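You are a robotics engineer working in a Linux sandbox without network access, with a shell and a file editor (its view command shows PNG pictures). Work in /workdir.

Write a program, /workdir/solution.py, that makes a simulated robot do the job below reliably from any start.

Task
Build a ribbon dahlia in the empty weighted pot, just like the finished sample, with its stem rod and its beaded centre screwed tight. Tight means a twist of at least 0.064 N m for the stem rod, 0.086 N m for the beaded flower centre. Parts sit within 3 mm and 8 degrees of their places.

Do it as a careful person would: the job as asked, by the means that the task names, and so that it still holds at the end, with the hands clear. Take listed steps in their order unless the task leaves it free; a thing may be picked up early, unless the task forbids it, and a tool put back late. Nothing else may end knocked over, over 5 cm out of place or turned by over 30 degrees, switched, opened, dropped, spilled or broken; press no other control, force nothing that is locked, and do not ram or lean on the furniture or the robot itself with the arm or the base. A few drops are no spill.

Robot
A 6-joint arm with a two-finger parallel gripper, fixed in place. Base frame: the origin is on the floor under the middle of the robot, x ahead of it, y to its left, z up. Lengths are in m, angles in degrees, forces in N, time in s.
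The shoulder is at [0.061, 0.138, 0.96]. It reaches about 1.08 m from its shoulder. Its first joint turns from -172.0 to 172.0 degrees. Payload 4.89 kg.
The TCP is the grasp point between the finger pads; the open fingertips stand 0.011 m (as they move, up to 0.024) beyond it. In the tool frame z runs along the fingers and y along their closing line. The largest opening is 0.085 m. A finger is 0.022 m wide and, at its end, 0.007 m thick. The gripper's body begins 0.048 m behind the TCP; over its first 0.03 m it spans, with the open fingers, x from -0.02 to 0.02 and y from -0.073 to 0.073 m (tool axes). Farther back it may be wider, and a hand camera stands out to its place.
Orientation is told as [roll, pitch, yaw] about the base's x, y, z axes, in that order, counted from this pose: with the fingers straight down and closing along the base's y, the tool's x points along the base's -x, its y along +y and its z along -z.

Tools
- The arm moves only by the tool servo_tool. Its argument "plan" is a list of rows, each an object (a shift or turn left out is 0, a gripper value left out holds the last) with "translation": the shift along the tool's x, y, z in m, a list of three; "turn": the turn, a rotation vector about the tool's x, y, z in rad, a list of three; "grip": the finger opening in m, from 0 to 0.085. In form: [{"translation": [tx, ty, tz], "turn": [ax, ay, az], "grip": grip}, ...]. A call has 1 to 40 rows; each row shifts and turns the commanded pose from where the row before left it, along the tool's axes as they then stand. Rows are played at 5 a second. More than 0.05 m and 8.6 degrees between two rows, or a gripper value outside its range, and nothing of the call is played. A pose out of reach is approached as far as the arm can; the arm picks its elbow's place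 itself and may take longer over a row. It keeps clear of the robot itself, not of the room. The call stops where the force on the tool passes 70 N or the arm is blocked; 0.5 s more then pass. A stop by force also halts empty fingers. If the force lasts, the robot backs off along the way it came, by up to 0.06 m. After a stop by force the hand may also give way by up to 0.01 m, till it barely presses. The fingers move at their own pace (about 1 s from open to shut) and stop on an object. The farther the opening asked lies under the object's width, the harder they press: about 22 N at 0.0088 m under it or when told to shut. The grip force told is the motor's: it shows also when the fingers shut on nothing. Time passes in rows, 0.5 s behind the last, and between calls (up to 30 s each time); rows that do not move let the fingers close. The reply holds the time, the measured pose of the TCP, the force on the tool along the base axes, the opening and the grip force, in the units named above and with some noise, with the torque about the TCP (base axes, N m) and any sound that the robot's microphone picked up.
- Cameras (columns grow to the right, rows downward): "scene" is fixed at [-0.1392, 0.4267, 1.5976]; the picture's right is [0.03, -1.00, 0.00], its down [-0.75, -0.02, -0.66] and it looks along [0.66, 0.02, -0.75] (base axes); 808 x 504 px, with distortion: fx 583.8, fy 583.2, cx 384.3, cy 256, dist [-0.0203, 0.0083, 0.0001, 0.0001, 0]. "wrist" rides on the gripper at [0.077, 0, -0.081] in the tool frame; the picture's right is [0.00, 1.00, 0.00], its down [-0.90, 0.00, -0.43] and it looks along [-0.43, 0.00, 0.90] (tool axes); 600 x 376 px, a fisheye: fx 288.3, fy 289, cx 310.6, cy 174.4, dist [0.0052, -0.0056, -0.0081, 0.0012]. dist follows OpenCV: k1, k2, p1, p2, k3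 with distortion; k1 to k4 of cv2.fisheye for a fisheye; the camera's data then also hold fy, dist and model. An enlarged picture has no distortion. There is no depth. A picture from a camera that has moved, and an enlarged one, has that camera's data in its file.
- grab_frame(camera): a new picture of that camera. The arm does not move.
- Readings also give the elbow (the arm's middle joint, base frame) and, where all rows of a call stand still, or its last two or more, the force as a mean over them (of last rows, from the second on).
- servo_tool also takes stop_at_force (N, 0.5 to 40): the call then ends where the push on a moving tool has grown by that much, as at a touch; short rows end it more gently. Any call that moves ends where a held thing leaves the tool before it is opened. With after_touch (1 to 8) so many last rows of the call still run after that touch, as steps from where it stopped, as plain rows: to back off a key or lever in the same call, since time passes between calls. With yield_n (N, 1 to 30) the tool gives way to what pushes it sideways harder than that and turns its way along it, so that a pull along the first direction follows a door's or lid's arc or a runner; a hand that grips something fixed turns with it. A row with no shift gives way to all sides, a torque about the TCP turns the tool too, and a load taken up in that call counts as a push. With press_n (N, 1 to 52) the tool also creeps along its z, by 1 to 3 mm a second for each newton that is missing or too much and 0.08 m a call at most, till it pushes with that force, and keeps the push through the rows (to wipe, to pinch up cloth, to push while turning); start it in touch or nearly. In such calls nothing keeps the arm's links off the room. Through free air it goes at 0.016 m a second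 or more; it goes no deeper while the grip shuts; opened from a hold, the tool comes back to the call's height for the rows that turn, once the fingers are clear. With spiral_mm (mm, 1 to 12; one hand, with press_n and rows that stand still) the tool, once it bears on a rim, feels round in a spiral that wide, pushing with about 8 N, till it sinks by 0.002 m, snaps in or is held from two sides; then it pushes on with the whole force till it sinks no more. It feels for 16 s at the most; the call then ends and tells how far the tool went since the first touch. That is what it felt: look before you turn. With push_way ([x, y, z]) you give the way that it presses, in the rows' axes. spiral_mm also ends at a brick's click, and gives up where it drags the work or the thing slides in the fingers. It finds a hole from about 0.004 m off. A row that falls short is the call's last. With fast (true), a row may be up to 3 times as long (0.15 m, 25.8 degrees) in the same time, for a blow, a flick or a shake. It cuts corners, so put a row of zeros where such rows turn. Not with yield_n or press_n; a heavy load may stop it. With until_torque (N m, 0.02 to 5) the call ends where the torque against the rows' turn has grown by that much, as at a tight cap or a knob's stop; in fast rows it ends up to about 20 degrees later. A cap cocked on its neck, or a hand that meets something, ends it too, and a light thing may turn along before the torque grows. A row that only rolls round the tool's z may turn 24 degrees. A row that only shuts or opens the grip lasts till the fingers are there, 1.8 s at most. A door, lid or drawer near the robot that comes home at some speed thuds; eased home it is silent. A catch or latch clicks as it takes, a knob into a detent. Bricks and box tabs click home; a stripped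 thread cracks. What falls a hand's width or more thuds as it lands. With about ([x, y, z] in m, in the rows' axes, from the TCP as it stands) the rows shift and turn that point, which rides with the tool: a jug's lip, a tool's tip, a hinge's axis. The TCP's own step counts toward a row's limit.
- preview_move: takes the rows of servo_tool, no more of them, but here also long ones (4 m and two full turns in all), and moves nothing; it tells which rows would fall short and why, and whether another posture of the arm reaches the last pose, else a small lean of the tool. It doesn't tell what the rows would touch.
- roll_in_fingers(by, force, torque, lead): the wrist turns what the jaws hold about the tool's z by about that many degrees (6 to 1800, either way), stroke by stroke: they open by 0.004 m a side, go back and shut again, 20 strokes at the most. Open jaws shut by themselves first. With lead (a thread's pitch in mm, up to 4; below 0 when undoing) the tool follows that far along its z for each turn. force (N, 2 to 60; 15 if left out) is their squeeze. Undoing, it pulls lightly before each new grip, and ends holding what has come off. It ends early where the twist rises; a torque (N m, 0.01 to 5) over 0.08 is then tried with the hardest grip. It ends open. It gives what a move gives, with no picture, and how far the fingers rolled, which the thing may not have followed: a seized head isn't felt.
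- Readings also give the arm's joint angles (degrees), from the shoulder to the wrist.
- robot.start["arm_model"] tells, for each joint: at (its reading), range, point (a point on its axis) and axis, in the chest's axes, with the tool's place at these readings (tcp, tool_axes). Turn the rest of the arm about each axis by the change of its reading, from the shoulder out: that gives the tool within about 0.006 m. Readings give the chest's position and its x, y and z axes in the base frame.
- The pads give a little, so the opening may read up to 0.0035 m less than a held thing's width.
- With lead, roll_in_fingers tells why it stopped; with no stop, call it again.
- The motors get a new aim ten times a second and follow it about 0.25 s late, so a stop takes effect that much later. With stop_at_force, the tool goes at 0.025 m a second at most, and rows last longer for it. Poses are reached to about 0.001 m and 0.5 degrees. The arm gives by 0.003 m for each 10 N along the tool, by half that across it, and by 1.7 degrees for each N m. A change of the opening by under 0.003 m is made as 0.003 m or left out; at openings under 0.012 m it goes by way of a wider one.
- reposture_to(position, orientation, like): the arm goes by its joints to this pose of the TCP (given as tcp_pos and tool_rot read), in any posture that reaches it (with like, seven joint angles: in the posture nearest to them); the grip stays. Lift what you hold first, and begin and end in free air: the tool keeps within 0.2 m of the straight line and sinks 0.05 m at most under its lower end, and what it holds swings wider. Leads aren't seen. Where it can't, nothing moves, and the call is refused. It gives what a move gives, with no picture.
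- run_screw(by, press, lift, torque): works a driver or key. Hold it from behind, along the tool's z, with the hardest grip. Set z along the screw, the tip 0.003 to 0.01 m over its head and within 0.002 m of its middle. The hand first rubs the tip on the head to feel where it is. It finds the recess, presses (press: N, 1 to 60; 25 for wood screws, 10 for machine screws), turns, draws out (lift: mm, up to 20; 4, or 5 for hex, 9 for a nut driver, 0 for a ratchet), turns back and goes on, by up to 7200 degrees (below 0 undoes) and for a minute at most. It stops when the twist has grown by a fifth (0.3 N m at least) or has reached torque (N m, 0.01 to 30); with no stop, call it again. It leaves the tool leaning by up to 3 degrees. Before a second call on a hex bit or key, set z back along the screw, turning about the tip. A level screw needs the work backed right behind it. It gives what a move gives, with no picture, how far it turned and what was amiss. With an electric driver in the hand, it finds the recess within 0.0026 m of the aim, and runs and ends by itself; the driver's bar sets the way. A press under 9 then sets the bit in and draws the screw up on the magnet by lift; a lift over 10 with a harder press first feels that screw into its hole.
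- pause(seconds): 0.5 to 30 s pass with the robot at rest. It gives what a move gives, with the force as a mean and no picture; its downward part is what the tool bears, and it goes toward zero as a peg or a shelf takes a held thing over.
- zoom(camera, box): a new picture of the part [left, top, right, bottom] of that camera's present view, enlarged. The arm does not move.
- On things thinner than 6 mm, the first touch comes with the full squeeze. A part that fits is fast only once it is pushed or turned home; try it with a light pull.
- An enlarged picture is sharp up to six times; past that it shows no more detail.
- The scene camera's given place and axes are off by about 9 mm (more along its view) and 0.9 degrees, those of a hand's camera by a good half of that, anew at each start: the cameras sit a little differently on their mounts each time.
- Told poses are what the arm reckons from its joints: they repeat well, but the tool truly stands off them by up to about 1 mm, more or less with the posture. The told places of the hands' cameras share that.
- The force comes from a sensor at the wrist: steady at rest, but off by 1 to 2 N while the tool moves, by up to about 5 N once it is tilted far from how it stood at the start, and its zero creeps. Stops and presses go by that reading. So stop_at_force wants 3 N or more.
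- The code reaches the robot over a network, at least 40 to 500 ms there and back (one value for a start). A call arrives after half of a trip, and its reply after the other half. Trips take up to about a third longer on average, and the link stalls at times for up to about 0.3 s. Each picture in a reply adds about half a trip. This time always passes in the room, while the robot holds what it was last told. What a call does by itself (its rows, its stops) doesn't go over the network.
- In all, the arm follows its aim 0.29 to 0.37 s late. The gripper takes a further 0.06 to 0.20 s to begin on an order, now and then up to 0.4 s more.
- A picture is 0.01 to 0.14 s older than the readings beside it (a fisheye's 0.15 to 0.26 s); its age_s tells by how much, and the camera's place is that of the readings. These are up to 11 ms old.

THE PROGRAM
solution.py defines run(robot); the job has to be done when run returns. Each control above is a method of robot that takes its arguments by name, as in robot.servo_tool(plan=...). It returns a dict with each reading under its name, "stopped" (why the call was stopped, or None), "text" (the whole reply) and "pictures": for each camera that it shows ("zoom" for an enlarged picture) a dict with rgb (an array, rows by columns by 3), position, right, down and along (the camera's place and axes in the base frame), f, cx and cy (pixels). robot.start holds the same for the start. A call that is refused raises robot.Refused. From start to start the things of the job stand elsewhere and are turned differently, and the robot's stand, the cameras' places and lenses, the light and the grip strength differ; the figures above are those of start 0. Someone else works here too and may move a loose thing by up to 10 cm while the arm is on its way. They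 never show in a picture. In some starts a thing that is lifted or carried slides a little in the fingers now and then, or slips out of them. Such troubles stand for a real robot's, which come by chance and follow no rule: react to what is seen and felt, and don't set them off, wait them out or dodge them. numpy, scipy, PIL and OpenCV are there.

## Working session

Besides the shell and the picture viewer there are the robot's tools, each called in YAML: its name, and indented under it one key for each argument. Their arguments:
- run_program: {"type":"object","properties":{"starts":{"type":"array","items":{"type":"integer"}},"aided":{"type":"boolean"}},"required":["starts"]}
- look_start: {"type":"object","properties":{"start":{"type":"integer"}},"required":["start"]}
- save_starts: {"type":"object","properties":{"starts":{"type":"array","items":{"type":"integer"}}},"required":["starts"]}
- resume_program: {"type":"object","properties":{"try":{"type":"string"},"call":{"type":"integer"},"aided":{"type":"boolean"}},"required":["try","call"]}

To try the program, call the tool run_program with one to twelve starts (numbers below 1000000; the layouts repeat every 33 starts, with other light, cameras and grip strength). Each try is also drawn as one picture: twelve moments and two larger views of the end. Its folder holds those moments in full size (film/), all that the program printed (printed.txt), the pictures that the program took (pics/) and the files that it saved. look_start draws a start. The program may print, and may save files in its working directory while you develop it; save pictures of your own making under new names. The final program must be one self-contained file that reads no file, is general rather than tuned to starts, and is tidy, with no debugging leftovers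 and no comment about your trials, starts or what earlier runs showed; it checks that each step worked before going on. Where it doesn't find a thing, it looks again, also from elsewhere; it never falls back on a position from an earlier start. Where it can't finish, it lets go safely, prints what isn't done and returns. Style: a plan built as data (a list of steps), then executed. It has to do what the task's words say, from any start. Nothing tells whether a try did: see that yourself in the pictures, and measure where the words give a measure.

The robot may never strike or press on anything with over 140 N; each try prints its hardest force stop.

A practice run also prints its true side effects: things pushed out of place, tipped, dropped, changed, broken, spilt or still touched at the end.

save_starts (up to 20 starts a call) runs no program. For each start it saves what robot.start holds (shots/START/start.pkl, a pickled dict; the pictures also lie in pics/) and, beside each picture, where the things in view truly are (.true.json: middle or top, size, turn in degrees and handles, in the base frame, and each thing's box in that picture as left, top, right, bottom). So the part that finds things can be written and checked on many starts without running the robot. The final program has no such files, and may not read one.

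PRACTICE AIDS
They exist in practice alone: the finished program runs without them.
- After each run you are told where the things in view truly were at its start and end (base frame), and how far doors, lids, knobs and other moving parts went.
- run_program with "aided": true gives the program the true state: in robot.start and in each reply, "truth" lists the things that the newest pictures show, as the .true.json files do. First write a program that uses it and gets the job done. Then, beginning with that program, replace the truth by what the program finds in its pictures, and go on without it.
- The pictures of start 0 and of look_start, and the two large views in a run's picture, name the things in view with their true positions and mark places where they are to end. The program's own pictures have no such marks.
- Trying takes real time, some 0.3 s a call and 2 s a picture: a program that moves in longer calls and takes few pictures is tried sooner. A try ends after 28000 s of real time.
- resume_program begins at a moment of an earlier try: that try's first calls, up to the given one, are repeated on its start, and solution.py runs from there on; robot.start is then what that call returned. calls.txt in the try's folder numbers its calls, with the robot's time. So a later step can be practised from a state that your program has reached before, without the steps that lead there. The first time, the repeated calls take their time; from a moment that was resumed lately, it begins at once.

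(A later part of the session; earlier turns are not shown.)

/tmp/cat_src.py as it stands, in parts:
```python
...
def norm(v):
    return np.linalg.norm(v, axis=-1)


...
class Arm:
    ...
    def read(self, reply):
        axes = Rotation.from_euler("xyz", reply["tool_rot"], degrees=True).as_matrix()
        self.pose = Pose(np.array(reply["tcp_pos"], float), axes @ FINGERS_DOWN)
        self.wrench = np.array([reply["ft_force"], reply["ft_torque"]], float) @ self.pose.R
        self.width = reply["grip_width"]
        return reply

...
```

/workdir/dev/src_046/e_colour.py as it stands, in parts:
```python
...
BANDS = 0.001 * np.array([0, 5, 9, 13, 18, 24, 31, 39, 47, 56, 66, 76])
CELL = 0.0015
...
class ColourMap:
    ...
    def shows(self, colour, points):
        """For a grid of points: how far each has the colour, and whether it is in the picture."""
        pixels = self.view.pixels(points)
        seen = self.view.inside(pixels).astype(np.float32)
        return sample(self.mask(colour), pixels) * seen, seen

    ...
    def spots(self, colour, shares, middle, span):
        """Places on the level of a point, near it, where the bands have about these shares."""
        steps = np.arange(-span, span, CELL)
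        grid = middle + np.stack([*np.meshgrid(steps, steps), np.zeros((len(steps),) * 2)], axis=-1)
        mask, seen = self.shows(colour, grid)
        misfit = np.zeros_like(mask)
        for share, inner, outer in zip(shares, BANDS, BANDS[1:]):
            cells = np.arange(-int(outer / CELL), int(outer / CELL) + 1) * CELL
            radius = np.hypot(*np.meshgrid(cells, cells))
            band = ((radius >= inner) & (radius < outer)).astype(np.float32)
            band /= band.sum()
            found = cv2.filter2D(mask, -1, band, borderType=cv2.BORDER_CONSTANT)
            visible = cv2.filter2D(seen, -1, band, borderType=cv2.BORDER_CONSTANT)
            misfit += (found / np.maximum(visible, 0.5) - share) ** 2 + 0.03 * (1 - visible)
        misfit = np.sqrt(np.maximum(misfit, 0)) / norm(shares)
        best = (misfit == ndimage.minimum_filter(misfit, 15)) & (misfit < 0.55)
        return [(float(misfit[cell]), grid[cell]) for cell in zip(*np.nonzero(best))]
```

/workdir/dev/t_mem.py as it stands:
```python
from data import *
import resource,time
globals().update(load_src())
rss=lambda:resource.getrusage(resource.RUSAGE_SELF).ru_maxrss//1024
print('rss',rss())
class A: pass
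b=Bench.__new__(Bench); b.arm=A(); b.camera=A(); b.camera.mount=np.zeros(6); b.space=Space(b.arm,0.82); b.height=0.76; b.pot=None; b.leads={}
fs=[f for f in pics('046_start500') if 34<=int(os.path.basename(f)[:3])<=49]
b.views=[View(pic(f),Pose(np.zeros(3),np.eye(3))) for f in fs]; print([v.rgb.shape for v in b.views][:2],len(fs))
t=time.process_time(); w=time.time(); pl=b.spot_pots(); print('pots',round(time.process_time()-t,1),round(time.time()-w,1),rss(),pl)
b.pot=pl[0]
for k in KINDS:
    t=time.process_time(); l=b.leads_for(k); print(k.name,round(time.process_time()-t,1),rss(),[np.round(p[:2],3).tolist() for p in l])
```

```bash
cd /workdir && time python3 -c "
import sys; sys.path.insert(0,'dev'); exec(open('dev/t_mem.py').read())"
```

```text
rss 90
[(376, 600, 3), (600, 600, 3)] 10
pots 3.4 3.4 195 [array([0.69076082, 0.73834529, 0.812     ])]
stem rod 2.1 210 [[0.926, 0.384], [0.837, 0.292], [0.524, 0.963], [0.967, 0.454], [0.91, 0.504]]
stem sleeve 2.1 239 [[0.665, 0.47], [0.703, 0.438], [0.797, 0.387], [0.505, 0.639], [0.728, 0.401]]
leaf collar 2.5 260 [[0.757, 0.367], [0.83, 0.357], [0.491, 0.628], [0.484, 0.653], [0.785, 0.343]]
calyx 2.4 282 [[0.49, 0.638], [0.85, 0.343], [0.772, 0.345], [0.741, 0.384], [0.818, 0.379]]
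largest petal ring 3.2 284 [[0.361, 0.917], [0.553, 0.756], [0.301, 0.917], [0.4, 0.865], [0.4, 0.946]]
large petal ring 3.1 306 [[0.554, 0.753], [0.352, 0.907], [0.36, 0.882], [0.303, 0.906], [0.4, 0.865]]
medium petal ring 2.7 332 [[0.745, 0.525], [0.834, 0.497], [0.863, 0.411], [0.842, 0.455], [0.883, 0.432]]
small petal ring 2.5 353 [[0.842, 0.45], [0.833, 0.496], [0.863, 0.411], [0.74, 0.519], [0.881, 0.432]]
smallest petal ring 2.4 370 [[0.394, 0.696]]
beaded centre 2.0 397 [[0.842, 0.291], [0.527, 0.969], [0.924, 0.388], [0.969, 0.457], [0.92, 0.495]]
real	0m28.649s
user	0m28.509s
sys	0m0.623s
```

```bash
cd /workdir && python3 - <<'EOF'
import re
p='src/e_colour.py'
s=open(p).read()
old=s[s.index("        mask, seen = self.shows(colour, grid)\n        misfit = np.zeros_like(mask)"):]
new='''        mask, seen = self.shows(colour, grid)
        if not mask.any():
            return []
        margin = 2 * int(BANDS[len(shares)] / CELL)
        near = tuple(slice(max(0, cells.min() - margin), cells.max() + margin + 1) for cells in np.nonzero(mask))
        grid, mask, seen = grid[near], mask[near], seen[near]
        misfit = np.zeros_like(mask)
        for share, inner, outer in zip(shares, BANDS, BANDS[1:]):
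            cells = np.arange(-int(outer / CELL), int(outer / CELL) + 1) * CELL
            radius = np.hypot(*np.meshgrid(cells, cells))
            band = ((radius >= inner) & (radius < outer)).astype(np.float32)
            band /= band.sum()
            found = cv2.filter2D(mask, -1, band, borderType=cv2.BORDER_CONSTANT)
            visible = cv2.filter2D(seen, -1, band, borderType=cv2.BORDER_CONSTANT)
            misfit += (found / np.maximum(visible, 0.5) - share) ** 2 + 0.03 * (1 - visible)
        misfit = np.sqrt(np.maximum(misfit, 0)) / norm(shares)
        best = (misfit == ndimage.minimum_filter(misfit, 15)) & (misfit < 0.55)
        return [(float(misfit[cell]), grid[cell].copy()) for cell in zip(*np.nonzero(best))]
'''
s=s.replace(old,new)
open(p,'w').write(s)
EOF
grep -n "shares" src/g_parts.py | head -30; grep -n "POT_SHARES" src/*.py | head; time python3 -c "
import sys; sys.path.insert(0,'dev'); exec(open('dev/t_mem.py').read())"
```

```text
9:    shares: tuple      # of its colour, in the BANDS round its axis
70:def ring(name, colour, outer_shares, *sizes):
71:    return Kind(f"{name} petal ring", colour, (0, 0.15, 0.8, 1, *outer_shares), hub(0.00798, 0.0107),
112:                   shares=(0.5, 0.45, 0.95, 1, 0.85, 0.28, 0.02, 0.01))
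src/g_parts.py:84:POT_RADIUS, POT_HEIGHT, POT_SHARES = 0.053, 0.052, (0, 0, 0, 0, 0, 0, 0, 0.03, 0.68, 0.17, 0.02)
src/h_bench.py:84:                               for spot in colours.spots("clay", POT_SHARES, middle + top * UP, 0.42)]):
src/h_bench.py:123:        spots = ColourMap(self.camera.wide()).spots("clay", POT_SHARES, place, MAY_MOVE + POT_RADIUS)
rss 91
[(376, 600, 3), (600, 600, 3)] 10
pots 2.2 2.2 163 [array([0.69076082, 0.73834529, 0.812     ])]
stem rod 1.3 163 [[0.926, 0.384], [0.837, 0.292], [0.524, 0.963], [0.967, 0.454], [0.91, 0.504]]
stem sleeve 1.4 163 [[0.665, 0.47], [0.703, 0.438], [0.797, 0.387], [0.505, 0.639], [0.728, 0.401]]
leaf collar 1.7 163 [[0.757, 0.367], [0.83, 0.357], [0.491, 0.628], [0.484, 0.653], [0.785, 0.343]]
calyx 1.5 163 [[0.49, 0.638], [0.85, 0.343], [0.772, 0.345], [0.741, 0.384], [0.818, 0.379]]
largest petal ring 1.5 163 [[0.361, 0.917], [0.553, 0.756], [0.301, 0.917], [0.4, 0.865], [0.4, 0.946]]
large petal ring 1.5 163 [[0.554, 0.753], [0.352, 0.907], [0.36, 0.882], [0.303, 0.906], [0.4, 0.865]]
medium petal ring 1.5 163 [[0.745, 0.525], [0.834, 0.497], [0.863, 0.411], [0.842, 0.455], [0.883, 0.432]]
small petal ring 1.3 163 [[0.842, 0.45], [0.833, 0.496], [0.863, 0.411], [0.74, 0.519], [0.881, 0.432]]
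smallest petal ring 2.2 163 [[0.394, 0.696]]
beaded centre 1.4 163 [[0.842, 0.291], [0.527, 0.969], [0.924, 0.388], [0.969, 0.457], [0.92, 0.495]]
real	0m17.846s
user	0m17.554s
sys	0m0.837s
```

```bash
cd /workdir && cat src/g_parts.py src/c_camera.py; cat dev/spy.py | head -80; cat build.sh
```

```text
# --------------------------------------------------------------------------- the parts

@dataclass(frozen=True)
class Kind:
    """A kind of part: how it looks and how the fingers take it."""
    name: str
    colour: str
    shares: tuple      # of its colour, in the BANDS round its axis
    shape: Shape
    height: float      # of its hub
    radius: float      # over its petals or leaves
    widths: tuple      # least and greatest finger opening when it is held
    bearing: float     # how far under its top the middle line of the pads crosses its axis
    depth: float       # how far under its top the fingertips may come
    on_side: Shape = None  # the edges of a short, slim part that has fallen over

    @property
    def opening(self):
        return min(FULL_OPENING, self.widths[1] + (0.006 if self.widths[1] < 0.02 else 0.011))

    @property
    def is_wide(self):
        """Whether the fingers take it by its petals."""
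        return self.widths[0] > 0.03

    @property
    def in_fingers(self):
        """The edges that show between the fingers, and how far under the top they begin."""
        if self.shape is ROD_SHAPE:
            return FOOT, FOOT_DEPTH
        return replace(self.shape, sides=(), rims=self.shape.rims and (*self.shape.rims, CHAMFER)), 0.0

    @property
    def on_pot(self):
        """The edges that show when it is in its place."""
        if self.shape is ROD_SHAPE or not self.shape.rims:
            return self.shape
        return Shape(rims=(self.shape.rims[0], CHAMFER), shown=115.0)

    def offset(self, lean):
        """How far toward the lower corner of leaning fingertips a short hub is taken."""
        return float(np.clip(0.0003 * lean, -0.0045, 0.0045)) if self.depth < 0.009 and not self.is_wide else 0.0

    def overlap(self, lean):
        """How far the fingertips reach past the bearing point when they lean against the axis."""
        corner = (FINGER_HALF_WIDTH - abs(self.offset(lean))) * abs(np.sin(np.radians(lean)))
        return (self.depth - self.bearing - corner) / np.cos(np.radians(lean))

    def grasp(self, placed, yaw, lean):
        """The pose that takes the part; yaw and lean count from the part's own axis."""
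        R = rotation(swing(UP, placed.axis)) @ facing(yaw, lean)
        pad = fingertip(np.mean(self.widths)) - self.overlap(lean)
        return placing([self.offset(lean), 0, pad], placed.below(self.bearing), R)

    def bulk(self, placed):
        """Points round the room that the part takes up."""
        first, second = across(placed.axis)
        rim = [self.radius * (np.cos(a) * first + np.sin(a) * second) for a in np.arange(12) * np.pi / 6]
        depths = np.linspace(0, self.height, 2 + int(self.height / 0.03))
        return np.array([placed.below(depth) + offset for depth in depths for offset in rim])


def hub(radius, shown):
    """A tube whose outside shows down to some depth."""
    return Shape(rims=((radius, 0.0002), (0.00322, 0.0007)), arcs=((radius, shown),),
                 sides=((radius, 0.002, shown - 0.001),))


def ring(name, colour, outer_shares, *sizes):
    return Kind(f"{name} petal ring", colour, (0, 0.15, 0.8, 1, *outer_shares), hub(0.00798, 0.0107),
                0.013, *sizes)


def stem(length, base):
    """The rod's tip and shaft, down to the top of a hub of some radius."""
    cuts = np.linspace(0.001, length - 0.006, 2 + int(length / 0.05))
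    rims = ((0.0019, 0.0), (base, length)) + (() if base == FOOT_RADIUS else ((CHAMFER[0], length),))
    return Shape(rims=rims, arcs=((ROD_RADIUS, 0.0083),), shown=180.0 if base == FOOT_RADIUS else 125.0,
                 sides=tuple((ROD_RADIUS, *ends) for ends in zip(cuts, cuts[1:])), grain=0.0006)


BENCH_GUESS, BOARD, LOW_THINGS = 0.76, 0.018, 0.062
POT_RADIUS, POT_HEIGHT, POT_SHARES = 0.053, 0.052, (0, 0, 0, 0, 0, 0, 0, 0.03, 0.68, 0.17, 0.02)
INSERT = Shape(rims=((0.008, 0.0), (0.004, 0.0)))
FLOWER_RADIUS, FLOWER_HEIGHT = 0.068, 0.198
CHAMFER = (0.004, 0.0001)
PITCH, THREAD = 0.001, 0.006
FULL_TURNS = 360 * THREAD / PITCH
ROD_RADIUS, ROD_STANDS, FOOT_RADIUS, FOOT_DEPTH = 0.003, 0.176, 0.0093, 0.162
ROD_SHAPE = replace(stem(FOOT_DEPTH, FOOT_RADIUS), arcs=((FOOT_RADIUS, ROD_STANDS),), grain=0.0007)
FOOT = Shape(rims=((FOOT_RADIUS, 0.0),), arcs=((FOOT_RADIUS, ROD_STANDS - FOOT_DEPTH),),
             sides=((ROD_RADIUS, -0.03, -0.008),), shown=150.0, grain=0.0007)
HUB_WIDTHS = (0.0125, 0.0175)
LEAF_OUT, LEAF_WIDTH, LEAF_ROOM = 0.032, 0.024, 0.06

ROD = Kind("stem rod", "yellow", (1, 0.75, 0.22, 0, 0, 0), ROD_SHAPE,
           0.184, FOOT_RADIUS, (0.003, 0.009), 0.016, 0.034)
ROD_BY_FOOT = replace(ROD, widths=(0.015, 0.022), bearing=0.166, depth=0.175)
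SLEEVE = Kind("stem sleeve", "green", (0.93, 0.7, 0.2, 0.02, 0, 0), hub(0.00646, 0.0216),
              0.022, 0.0065, (0.0095, 0.0155), 0.0, 0.014,
              Shape(arcs=((0.00646, 0.0), (0.00646, 0.022)), sides=((0.00646, 0.001, 0.021),)))
COLLAR = Kind("leaf collar", "green", (0.9, 0.87, 0.5, 0.38, 0.34, 0.29, 0.22, 0.16), hub(0.00696, 0.0136),
              0.014, 0.052, (0.0105, 0.0165), 0.0, 0.008)
CALYX = Kind("calyx", "green", (0.85, 1, 1, 0.9, 0.45, 0.02, 0), Shape(rims=hub(0.00796, 0.0).rims),
             0.015, 0.024, (0.036, 0.05), 0.001, 0.011)
LARGEST = ring("largest", "purple", (1, 1, 1, 1, 0.8, 0.21, 0), 0.066, HUB_WIDTHS, 0.0, 0.0074)
LARGE = ring("large", "purple", (1, 1, 1, 0.95, 0.39, 0.02, 0), 0.057, HUB_WIDTHS, 0.0, 0.007)
MEDIUM = ring("medium", "pink", (1, 1, 0.98, 0.53, 0.06, 0), 0.047, HUB_WIDTHS, 0.0, 0.006)
SMALL = ring("small", "pink", (1, 0.98, 0.5, 0.05, 0), 0.038, (0.062, 0.079), -0.007, 0.007)
SMALLEST = replace(ring("smallest", "beige", (), 0.0265, (0.043, 0.056), -0.005, 0.009),
                   shares=(0.5, 0.45, 0.95, 1, 0.85, 0.28, 0.02, 0.01))
CENTRE = Kind("beaded centre", "yellow", (1, 1, 0.82, 0.12, 0, 0),
              Shape(balls=((0.0121, 0.0115),), arcs=((0.009, 0.028),), grain=0.0009),
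              0.028, 0.0125, (0.02, 0.027), 0.0115, 0.0185,
              Shape(arcs=((0.009, 0.028), (0.009, 0.0185)), sides=((0.009, 0.019, 0.0275), (0.0118, 0.008, 0.015)),
                    grain=0.0005))
KINDS = (ROD, SLEEVE, COLLAR, CALYX, LARGEST, LARGE, MEDIUM, SMALL, SMALLEST, CENTRE)


# --------------------------------------------------------------------------- pictures

class View:
    """A picture and its camera. A mount (shift and turn, tool axes) corrects the told camera."""

    def __init__(self, picture, tool=None, mount=None):
        self.picture, self.tool = picture, tool
        self.rgb = picture["rgb"]
        self.eye = np.array(picture["position"], float)
        self.axes = np.stack([picture["right"], picture["down"], picture["along"]], axis=1)
        self.focal = np.array([picture["f"], picture.get("fy", picture["f"])])
        self.middle = np.array([picture["cx"], picture["cy"]])
        if mount is not None:
            self.eye = self.eye + tool.R @ mount[:3]
            self.axes = rotation(tool.R @ mount[3:]) @ self.axes

    def pixels(self, points):
        local = (np.asarray(points) - self.eye) @ self.axes
        flat, depth = local[..., :2], local[..., 2:]
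        if self.picture.get("model") == "fisheye":
            radius = np.maximum(norm(flat), 1e-9)[..., None]
            angle = np.arctan2(radius, depth)
            bend = np.polyval([*self.picture["dist"][::-1], 1.0], angle ** 2)
            flat = flat / radius * angle * bend
        else:
            flat = flat / np.maximum(depth, 1e-6)
        return self.middle + self.focal * flat

    def ray(self, pixel):
        """Direction through a pixel of a picture without distortion."""
        return unit(self.axes @ [*((pixel - self.middle) / self.focal), 1.0])

    def scale(self, point):
        """Pixels per metre at a point."""
        return self.focal[0] / norm(point - self.eye)

    def inside(self, pixels):
        return np.all((pixels >= 1) & (pixels <= np.array(self.rgb.shape[1::-1]) - 2), axis=-1)


def sample(image, pixels):
    return cv2.remap(image, pixels.astype(np.float32), None, cv2.INTER_LINEAR,
                     borderMode=cv2.BORDER_REPLICATE)


class HandCamera:
    """Takes pictures with the wrist camera, corrected by its measured mount."""

    def __init__(self, robot, arm):
        self.robot, self.arm = robot, arm
        self.mount = np.zeros(6)
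        self.wide()

    def wide(self):
        reply = self.robot.grab_frame(camera="wrist")
        self.newest = View(reply["pictures"]["wrist"], self.arm.pose, self.mount)
        return self.newest

    def zoom(self, box):
        reply = self.robot.zoom(camera="wrist", box=[float(b) for b in box])
        return View(reply["pictures"]["zoom"], self.arm.pose, self.mount)

    def close_up(self, points, margin):
        """An enlarged picture that holds the points and a margin round them."""
        points = self.newest.tool.to_world(self.arm.pose.to_local(np.atleast_2d(points)))
        pixels = self.newest.pixels(points)
        size = np.array(self.newest.rgb.shape[1::-1])
        room = np.array([[margin * self.newest.scale(point)] for point in points])
        low, high = (pixels - room).min(axis=0), (pixels + room).max(axis=0)
        half = np.clip((high - low).max() / 2, 45, size[1] / 2)
        middle = np.clip((low + high) / 2, half, size - half)
        return self.zoom([*(middle - half), *(middle + half)])


# ---- development harness
import time as _time, pickle as _pickle, traceback as _tb, sys as _sys
_T={'truth':[], 'time':0,'n':0}; _IM=[]; _LOG=[]
def _r(v,k=1e3,d=1): return (np.round(np.asarray(v)*k,d)+0).tolist()
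class _Robot:
    def __init__(s,r): s.r=r; s.start=r.start; s.Refused=r.Refused
    def __getattr__(s,n):
        def f(**k):
            _T['n']+=1
            o=getattr(s.r,n)(**k)
            if o.get('truth'): _T['truth']=o['truth']
            if 'time' in o: _T['time']=o['time']
            for p in o.get('pictures',{}).values(): p['call']=_T['n']
            extra=[l for l in o['text'].split('\n') if 'sound' in l.lower() or 'heard' in l.lower()]
            st=o.get('stopped') or ''
            if 'as much as' in st and not extra: print('    [%d] touch'%_T['n'],o.get('tcp_pos'))
            elif st or extra: print('!! [%d t%.0f]'%(_T['n'],_T['time']),st[:110],extra,o.get('tcp_pos'),o.get('ft_force'),o.get('grip_width'))
            return o
        return f
_locate=locate
def locate(views,shape,guesses,reach,belief=None):
    pl,su=_locate(views,shape,guesses,reach,belief)
    who=_sys._getframe(1).f_code.co_name
    if who=='seen_again': who=_sys._getframe(2).f_code.co_name
    tr=''
    if _T['truth']:
        t=min(_T['truth'],key=lambda t:norm((np.array(t['centre'])-pl.top)*[1,1,0.3]))
        tr='| %s d%s z%s tilt %s'%(t['name'][:12],_r((np.array(t['centre'])-pl.top)[:2]),t.get('foot_top_z'),t.get('tilt'))
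    if who!='measure_mount' or su<0.75: print('   %3d %-11s c%d su %.2f top %s tilt %.1f off %s'%(len(_IM),who,_T['n'],su,_r(pl.top),pl.tilt,_r(pl.top-guesses[0].top)),tr)
    _LOG.append((who,[(v.picture['call'],v.tool.p,v.tool.R,v.eye,v.axes) for v in views],pl.top,pl.axis,su))
    for v in views:
        px=drawn(shape,pl,v)[1]; lo,hi=px.min(0),px.max(0); c=(lo+hi)/2; h=max((hi-lo).max()*0.6,0.016*v.scale(pl.top)); k=200/(2*h)
        M=np.array([[k,0,100-k*c[0]],[0,k,100-k*c[1]]]); im=cv2.warpAffine(cv2.GaussianBlur(v.rgb,(0,0),max(0.3,0.4/k)),M,(200,200))
        for p in px[::2]:
            q=np.clip(M@[*p,1],-1000,1000); cv2.circle(im,(int(q[0]*16),int(q[1]*16)),10,(0,255,255),-1,cv2.LINE_AA,4)
        cv2.putText(im,'%d %s %.2f'%(len(_IM),who[:9],su),(2,12),0,0.42,(255,255,0),1,cv2.LINE_AA); _IM.append(im)
    return pl,su
def _wrap(cls,name,show):
    g=getattr(cls,name)
    def f(s,*a,**k):
        n=_T['n']; r=g(s,*a,**k); _T['took']=_T['n']-n; show(s,a,r); return r
    setattr(cls,name,f)
_wrap(Hand,'choose_grasp',lambda s,a,r:print('   grasp',a[0].name,'turned %.0f lean %.0f'%(lean_and_yaw(r[0])[1]-heading(a[1].placed.top),np.degrees(np.arcsin(-a[1].placed.seen_from(r[0]).axis[0])))))
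_wrap(Hand,'stand_up',lambda s,a,r:print('   stood up',a[0].name,'from bearing %.0f'%wrap(bearing_of(a[1].placed.axis)-heading(a[1].placed.top))))
_wrap(Hand,'lift',lambda s,a,r:print('   lifted width',s.arm.width,'held',_r(s.held.top),_r(s.held.axis,1,2)))
_wrap(Hand,'check_hold',lambda s,a,r:r>0.002 and print('   hold moved %.1f'%(r*1e3),s.kind.name,'width',s.arm.width,'held',_r(s.held.top),_r(s.held.axis,1,2)))
_wrap(Bench,'measure_mount',lambda s,a,r:print('   mount',_r(s.camera.mount[:3]),_r(np.degrees(s.camera.mount[3:]),1,2),'pot',_r(s.pot),'bearing',s.bearing,{k:_r(v[0][:2],1,3) for k,v in s.space.things.items()}))
_wrap(Builder,'feel_for_rod',lambda s,a,r:print('   felt',r,'calls',_T['took'],'depth %.1f'%(1e3*s.depth()),_SP.pop(0) if _SP else '',_SP.clear() or ''))
_wrap(Builder,'see_leaves',lambda s,a,r:print('   leaves %.0f wanted %.0f'%(r%180,s.leaves%180),_flower(s)))
_SP=[]
_wrap(Builder,'side_push',lambda s,a,r:_SP.append('%.1f@%.0f'%(norm(r),bearing_of(r))))
def _eased(s,a,r): print('   eased d%.0f'%(1e3*s.depth()),' '.join(_SP)); _SP.clear()
_wrap(Builder,'ease',_eased)
_wrap(Builder,'holds_fast',lambda s,a,r:print('   fast',r,'calls',_T['took'],'depth %.1f'%(1e3*s.depth())))
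_TW=[]
_wrap(Builder,'turn_held',lambda s,a,r:_TW.append('%.0f:%.0f/%.0f'%(a[1],r*1e3,s.arm.load_since(a[0],s.bench.pot)[0])+('(%s)'%_flower(s).split()[0][4:-2] if a[1]>30 and _flower(s) else '')))
def _flush(s,a,r):
    if _TW: print('   twists to %.0f'%s.wound,' '.join(_TW)); _TW.clear()
_wrap(Builder,'screw',_flush)
def _flower(b):
    if b.bench.pot is None: return ''
    return ' '.join('%s:%s'%(t['name'].split()[-1][:3],t.get('yaw')) for t in _T['truth'] if norm((np.array(t['centre'])-b.bench.pot)[:2])<0.01 and t['name'].split()[-1] in('pot','rod','collar'))
def _announce(step):
    def f(b,*d):
        _T['b']=b; print('== %s (call %d, t %.0f)'%(step.name,_T['n'],_T['time']),_flower(b)); step.action(b,*d)
    return replace(step,action=f)
PLAN=[_announce(s) for s in PLAN]
_run=run
def run(robot):
    import builtins, io
    out=open('log.txt','w'); _p=builtins.print; short=[]
    def pr(*a,**k):
        line_=' '.join(str(x) for x in a); out.write(line_+'\n'); out.flush()
        if not line_.startswith((' ','==')): _p('c%d'%_T['n'],line_[:140])
    globals()['print']=pr
    try: _run(_Robot(robot))
    except Exception: pr(' '+_tb.format_exc()); _p(_tb.format_exc()[-600:])
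    _pickle.dump(_LOG,open('log.pkl','wb'))
    for n in range(0,len(_IM),60):
#!/bin/sh
cd /workdir
if [ "$1" = spy ]; then cat src/*.py dev/spy.py > solution.py; else cat src/*.py > solution.py; fi
python -c "import ast,sys; ast.parse(open('solution.py').read())" && wc -l solution.py
```

```bash
cd /workdir && ./build.sh && cp solution.py dev/solution_047.py && rm -rf dev/src_047 && cp -r src dev/src_047
```

```text
1820 solution.py
```

run_program:
  starts: [500,503]
  aided: false

```text
start 500: the program ran to its end; ended at 1805 s after 1006 calls; force stops 0; side effects: none; picture: runs/047_start500/film.png
truly, at the start (base frame, m): weighted pot middle [0.662, 0.663, 0.786], turned -50.0 degrees; stem sleeve middle [0.663, 0.469, 0.789], turned -43.0 degrees; leaf collar middle [0.759, 0.366, 0.785], turned -43.0 degrees; stem sleeve middle [0.7, 0.435, 0.789], turned -43.0 degrees; leaf collar middle [0.836, 0.361, 0.785], turned -43.0 degrees; calyx middle [0.493, 0.639, 0.785], turned 45.0 degrees; largest petal ring middle [0.359, 0.914, 0.785], turned 21.0 degrees; large petal ring middle [0.556, 0.757, 0.787], turned 29.0 degrees; medium petal ring middle [0.747, 0.521, 0.789], turned -43.0 degrees; small petal ring middle [0.841, 0.448, 0.79], turned -43.0 degrees; smallest petal ring middle [0.4, 0.69, 0.789], turned 150.0 degrees; stem rod middle [0.925, 0.385, 0.862], turned -43.0 degrees; beaded flower centre middle [0.841, 0.293, 0.792], turned -43.0 degrees; stem parts board middle [0.793, 0.425, 0.769], turned -43.0 degrees
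truly, at the end (base frame, m): weighted pot middle [0.661, 0.658, 0.786], turned -61.0 degrees; stem sleeve middle [0.661, 0.658, 0.837], turned -39.0 degrees; leaf collar middle [0.661, 0.658, 0.855], turned 117.0 degrees; leaf collar middle [0.661, 0.658, 0.891], turned -154.0 degrees; largest petal ring middle [0.661, 0.658, 0.92], turned -15.0 degrees; large petal ring middle [0.661, 0.659, 0.935], turned 6.0 degrees; medium petal ring middle [0.662, 0.657, 0.95], turned -46.0 degrees; small petal ring middle [0.661, 0.658, 0.965], turned -47.0 degrees; smallest petal ring middle [0.662, 0.659, 0.977], turned 85.0 degrees; stem rod middle [0.661, 0.658, 0.896], turned 50.0 degrees; beaded flower centre middle [0.661, 0.658, 0.993], turned 27.0 degrees; stem parts board middle [0.793, 0.425, 0.769], turned -43.0 degrees; petal board middle [0.438, 0.785, 0.769], turned -45.0 degrees
slide the leaf collar on the rod: the fingers closed to 0 mm, which is not the leaf collar
The dahlia is built.

start 503: the program ran to its end; ended at 1251 s after 773 calls; force stops 0; side effects: none; picture: runs/047_start503/film.png
truly, at the start (base frame, m): weighted pot middle [0.577, 0.645, 0.786], turned -53.0 degrees; stem sleeve middle [0.621, 0.491, 0.789], turned -47.0 degrees; leaf collar middle [0.708, 0.38, 0.785], turned -47.0 degrees; stem sleeve middle [0.655, 0.454, 0.789], turned -47.0 degrees; leaf collar middle [0.784, 0.369, 0.785], turned -47.0 degrees; calyx middle [0.412, 0.604, 0.77], turned -103.0 degrees; largest petal ring middle [0.357, 0.864, 0.785], turned 37.0 degrees; large petal ring middle [0.442, 0.735, 0.787], turned -49.0 degrees; medium petal ring middle [0.708, 0.536, 0.789], turned -47.0 degrees; small petal ring middle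 [0.796, 0.456, 0.79], turned -47.0 degrees; smallest petal ring middle [0.295, 0.695, 0.78], turned -29.0 degrees; stem rod middle [0.875, 0.386, 0.862], turned -47.0 degrees; beaded flower centre middle [0.783, 0.301, 0.792], turned -47.0 degrees
truly, at the end (base frame, m): weighted pot middle [0.581, 0.644, 0.786], turned -58.0 degrees; stem sleeve middle [0.581, 0.644, 0.837], turned -40.0 degrees; leaf collar middle [0.581, 0.644, 0.891], turned 39.0 degrees; leaf collar middle [0.581, 0.644, 0.855], turned -50.0 degrees; largest petal ring middle [0.581, 0.644, 0.92], turned 11.0 degrees; large petal ring middle [0.581, 0.644, 0.935], turned -68.0 degrees; medium petal ring middle [0.582, 0.643, 0.95], turned -43.0 degrees; small petal ring middle [0.581, 0.644, 0.965], turned -35.0 degrees; smallest petal ring middle [0.581, 0.643, 0.977], turned -83.0 degrees; stem rod middle [0.581, 0.644, 0.896], turned 116.0 degrees; beaded flower centre middle [0.581, 0.644, 0.993], turned 95.0 degrees; stem parts board middle [0.746, 0.436, 0.769], turned -47.0 degrees
The dahlia is built.
```

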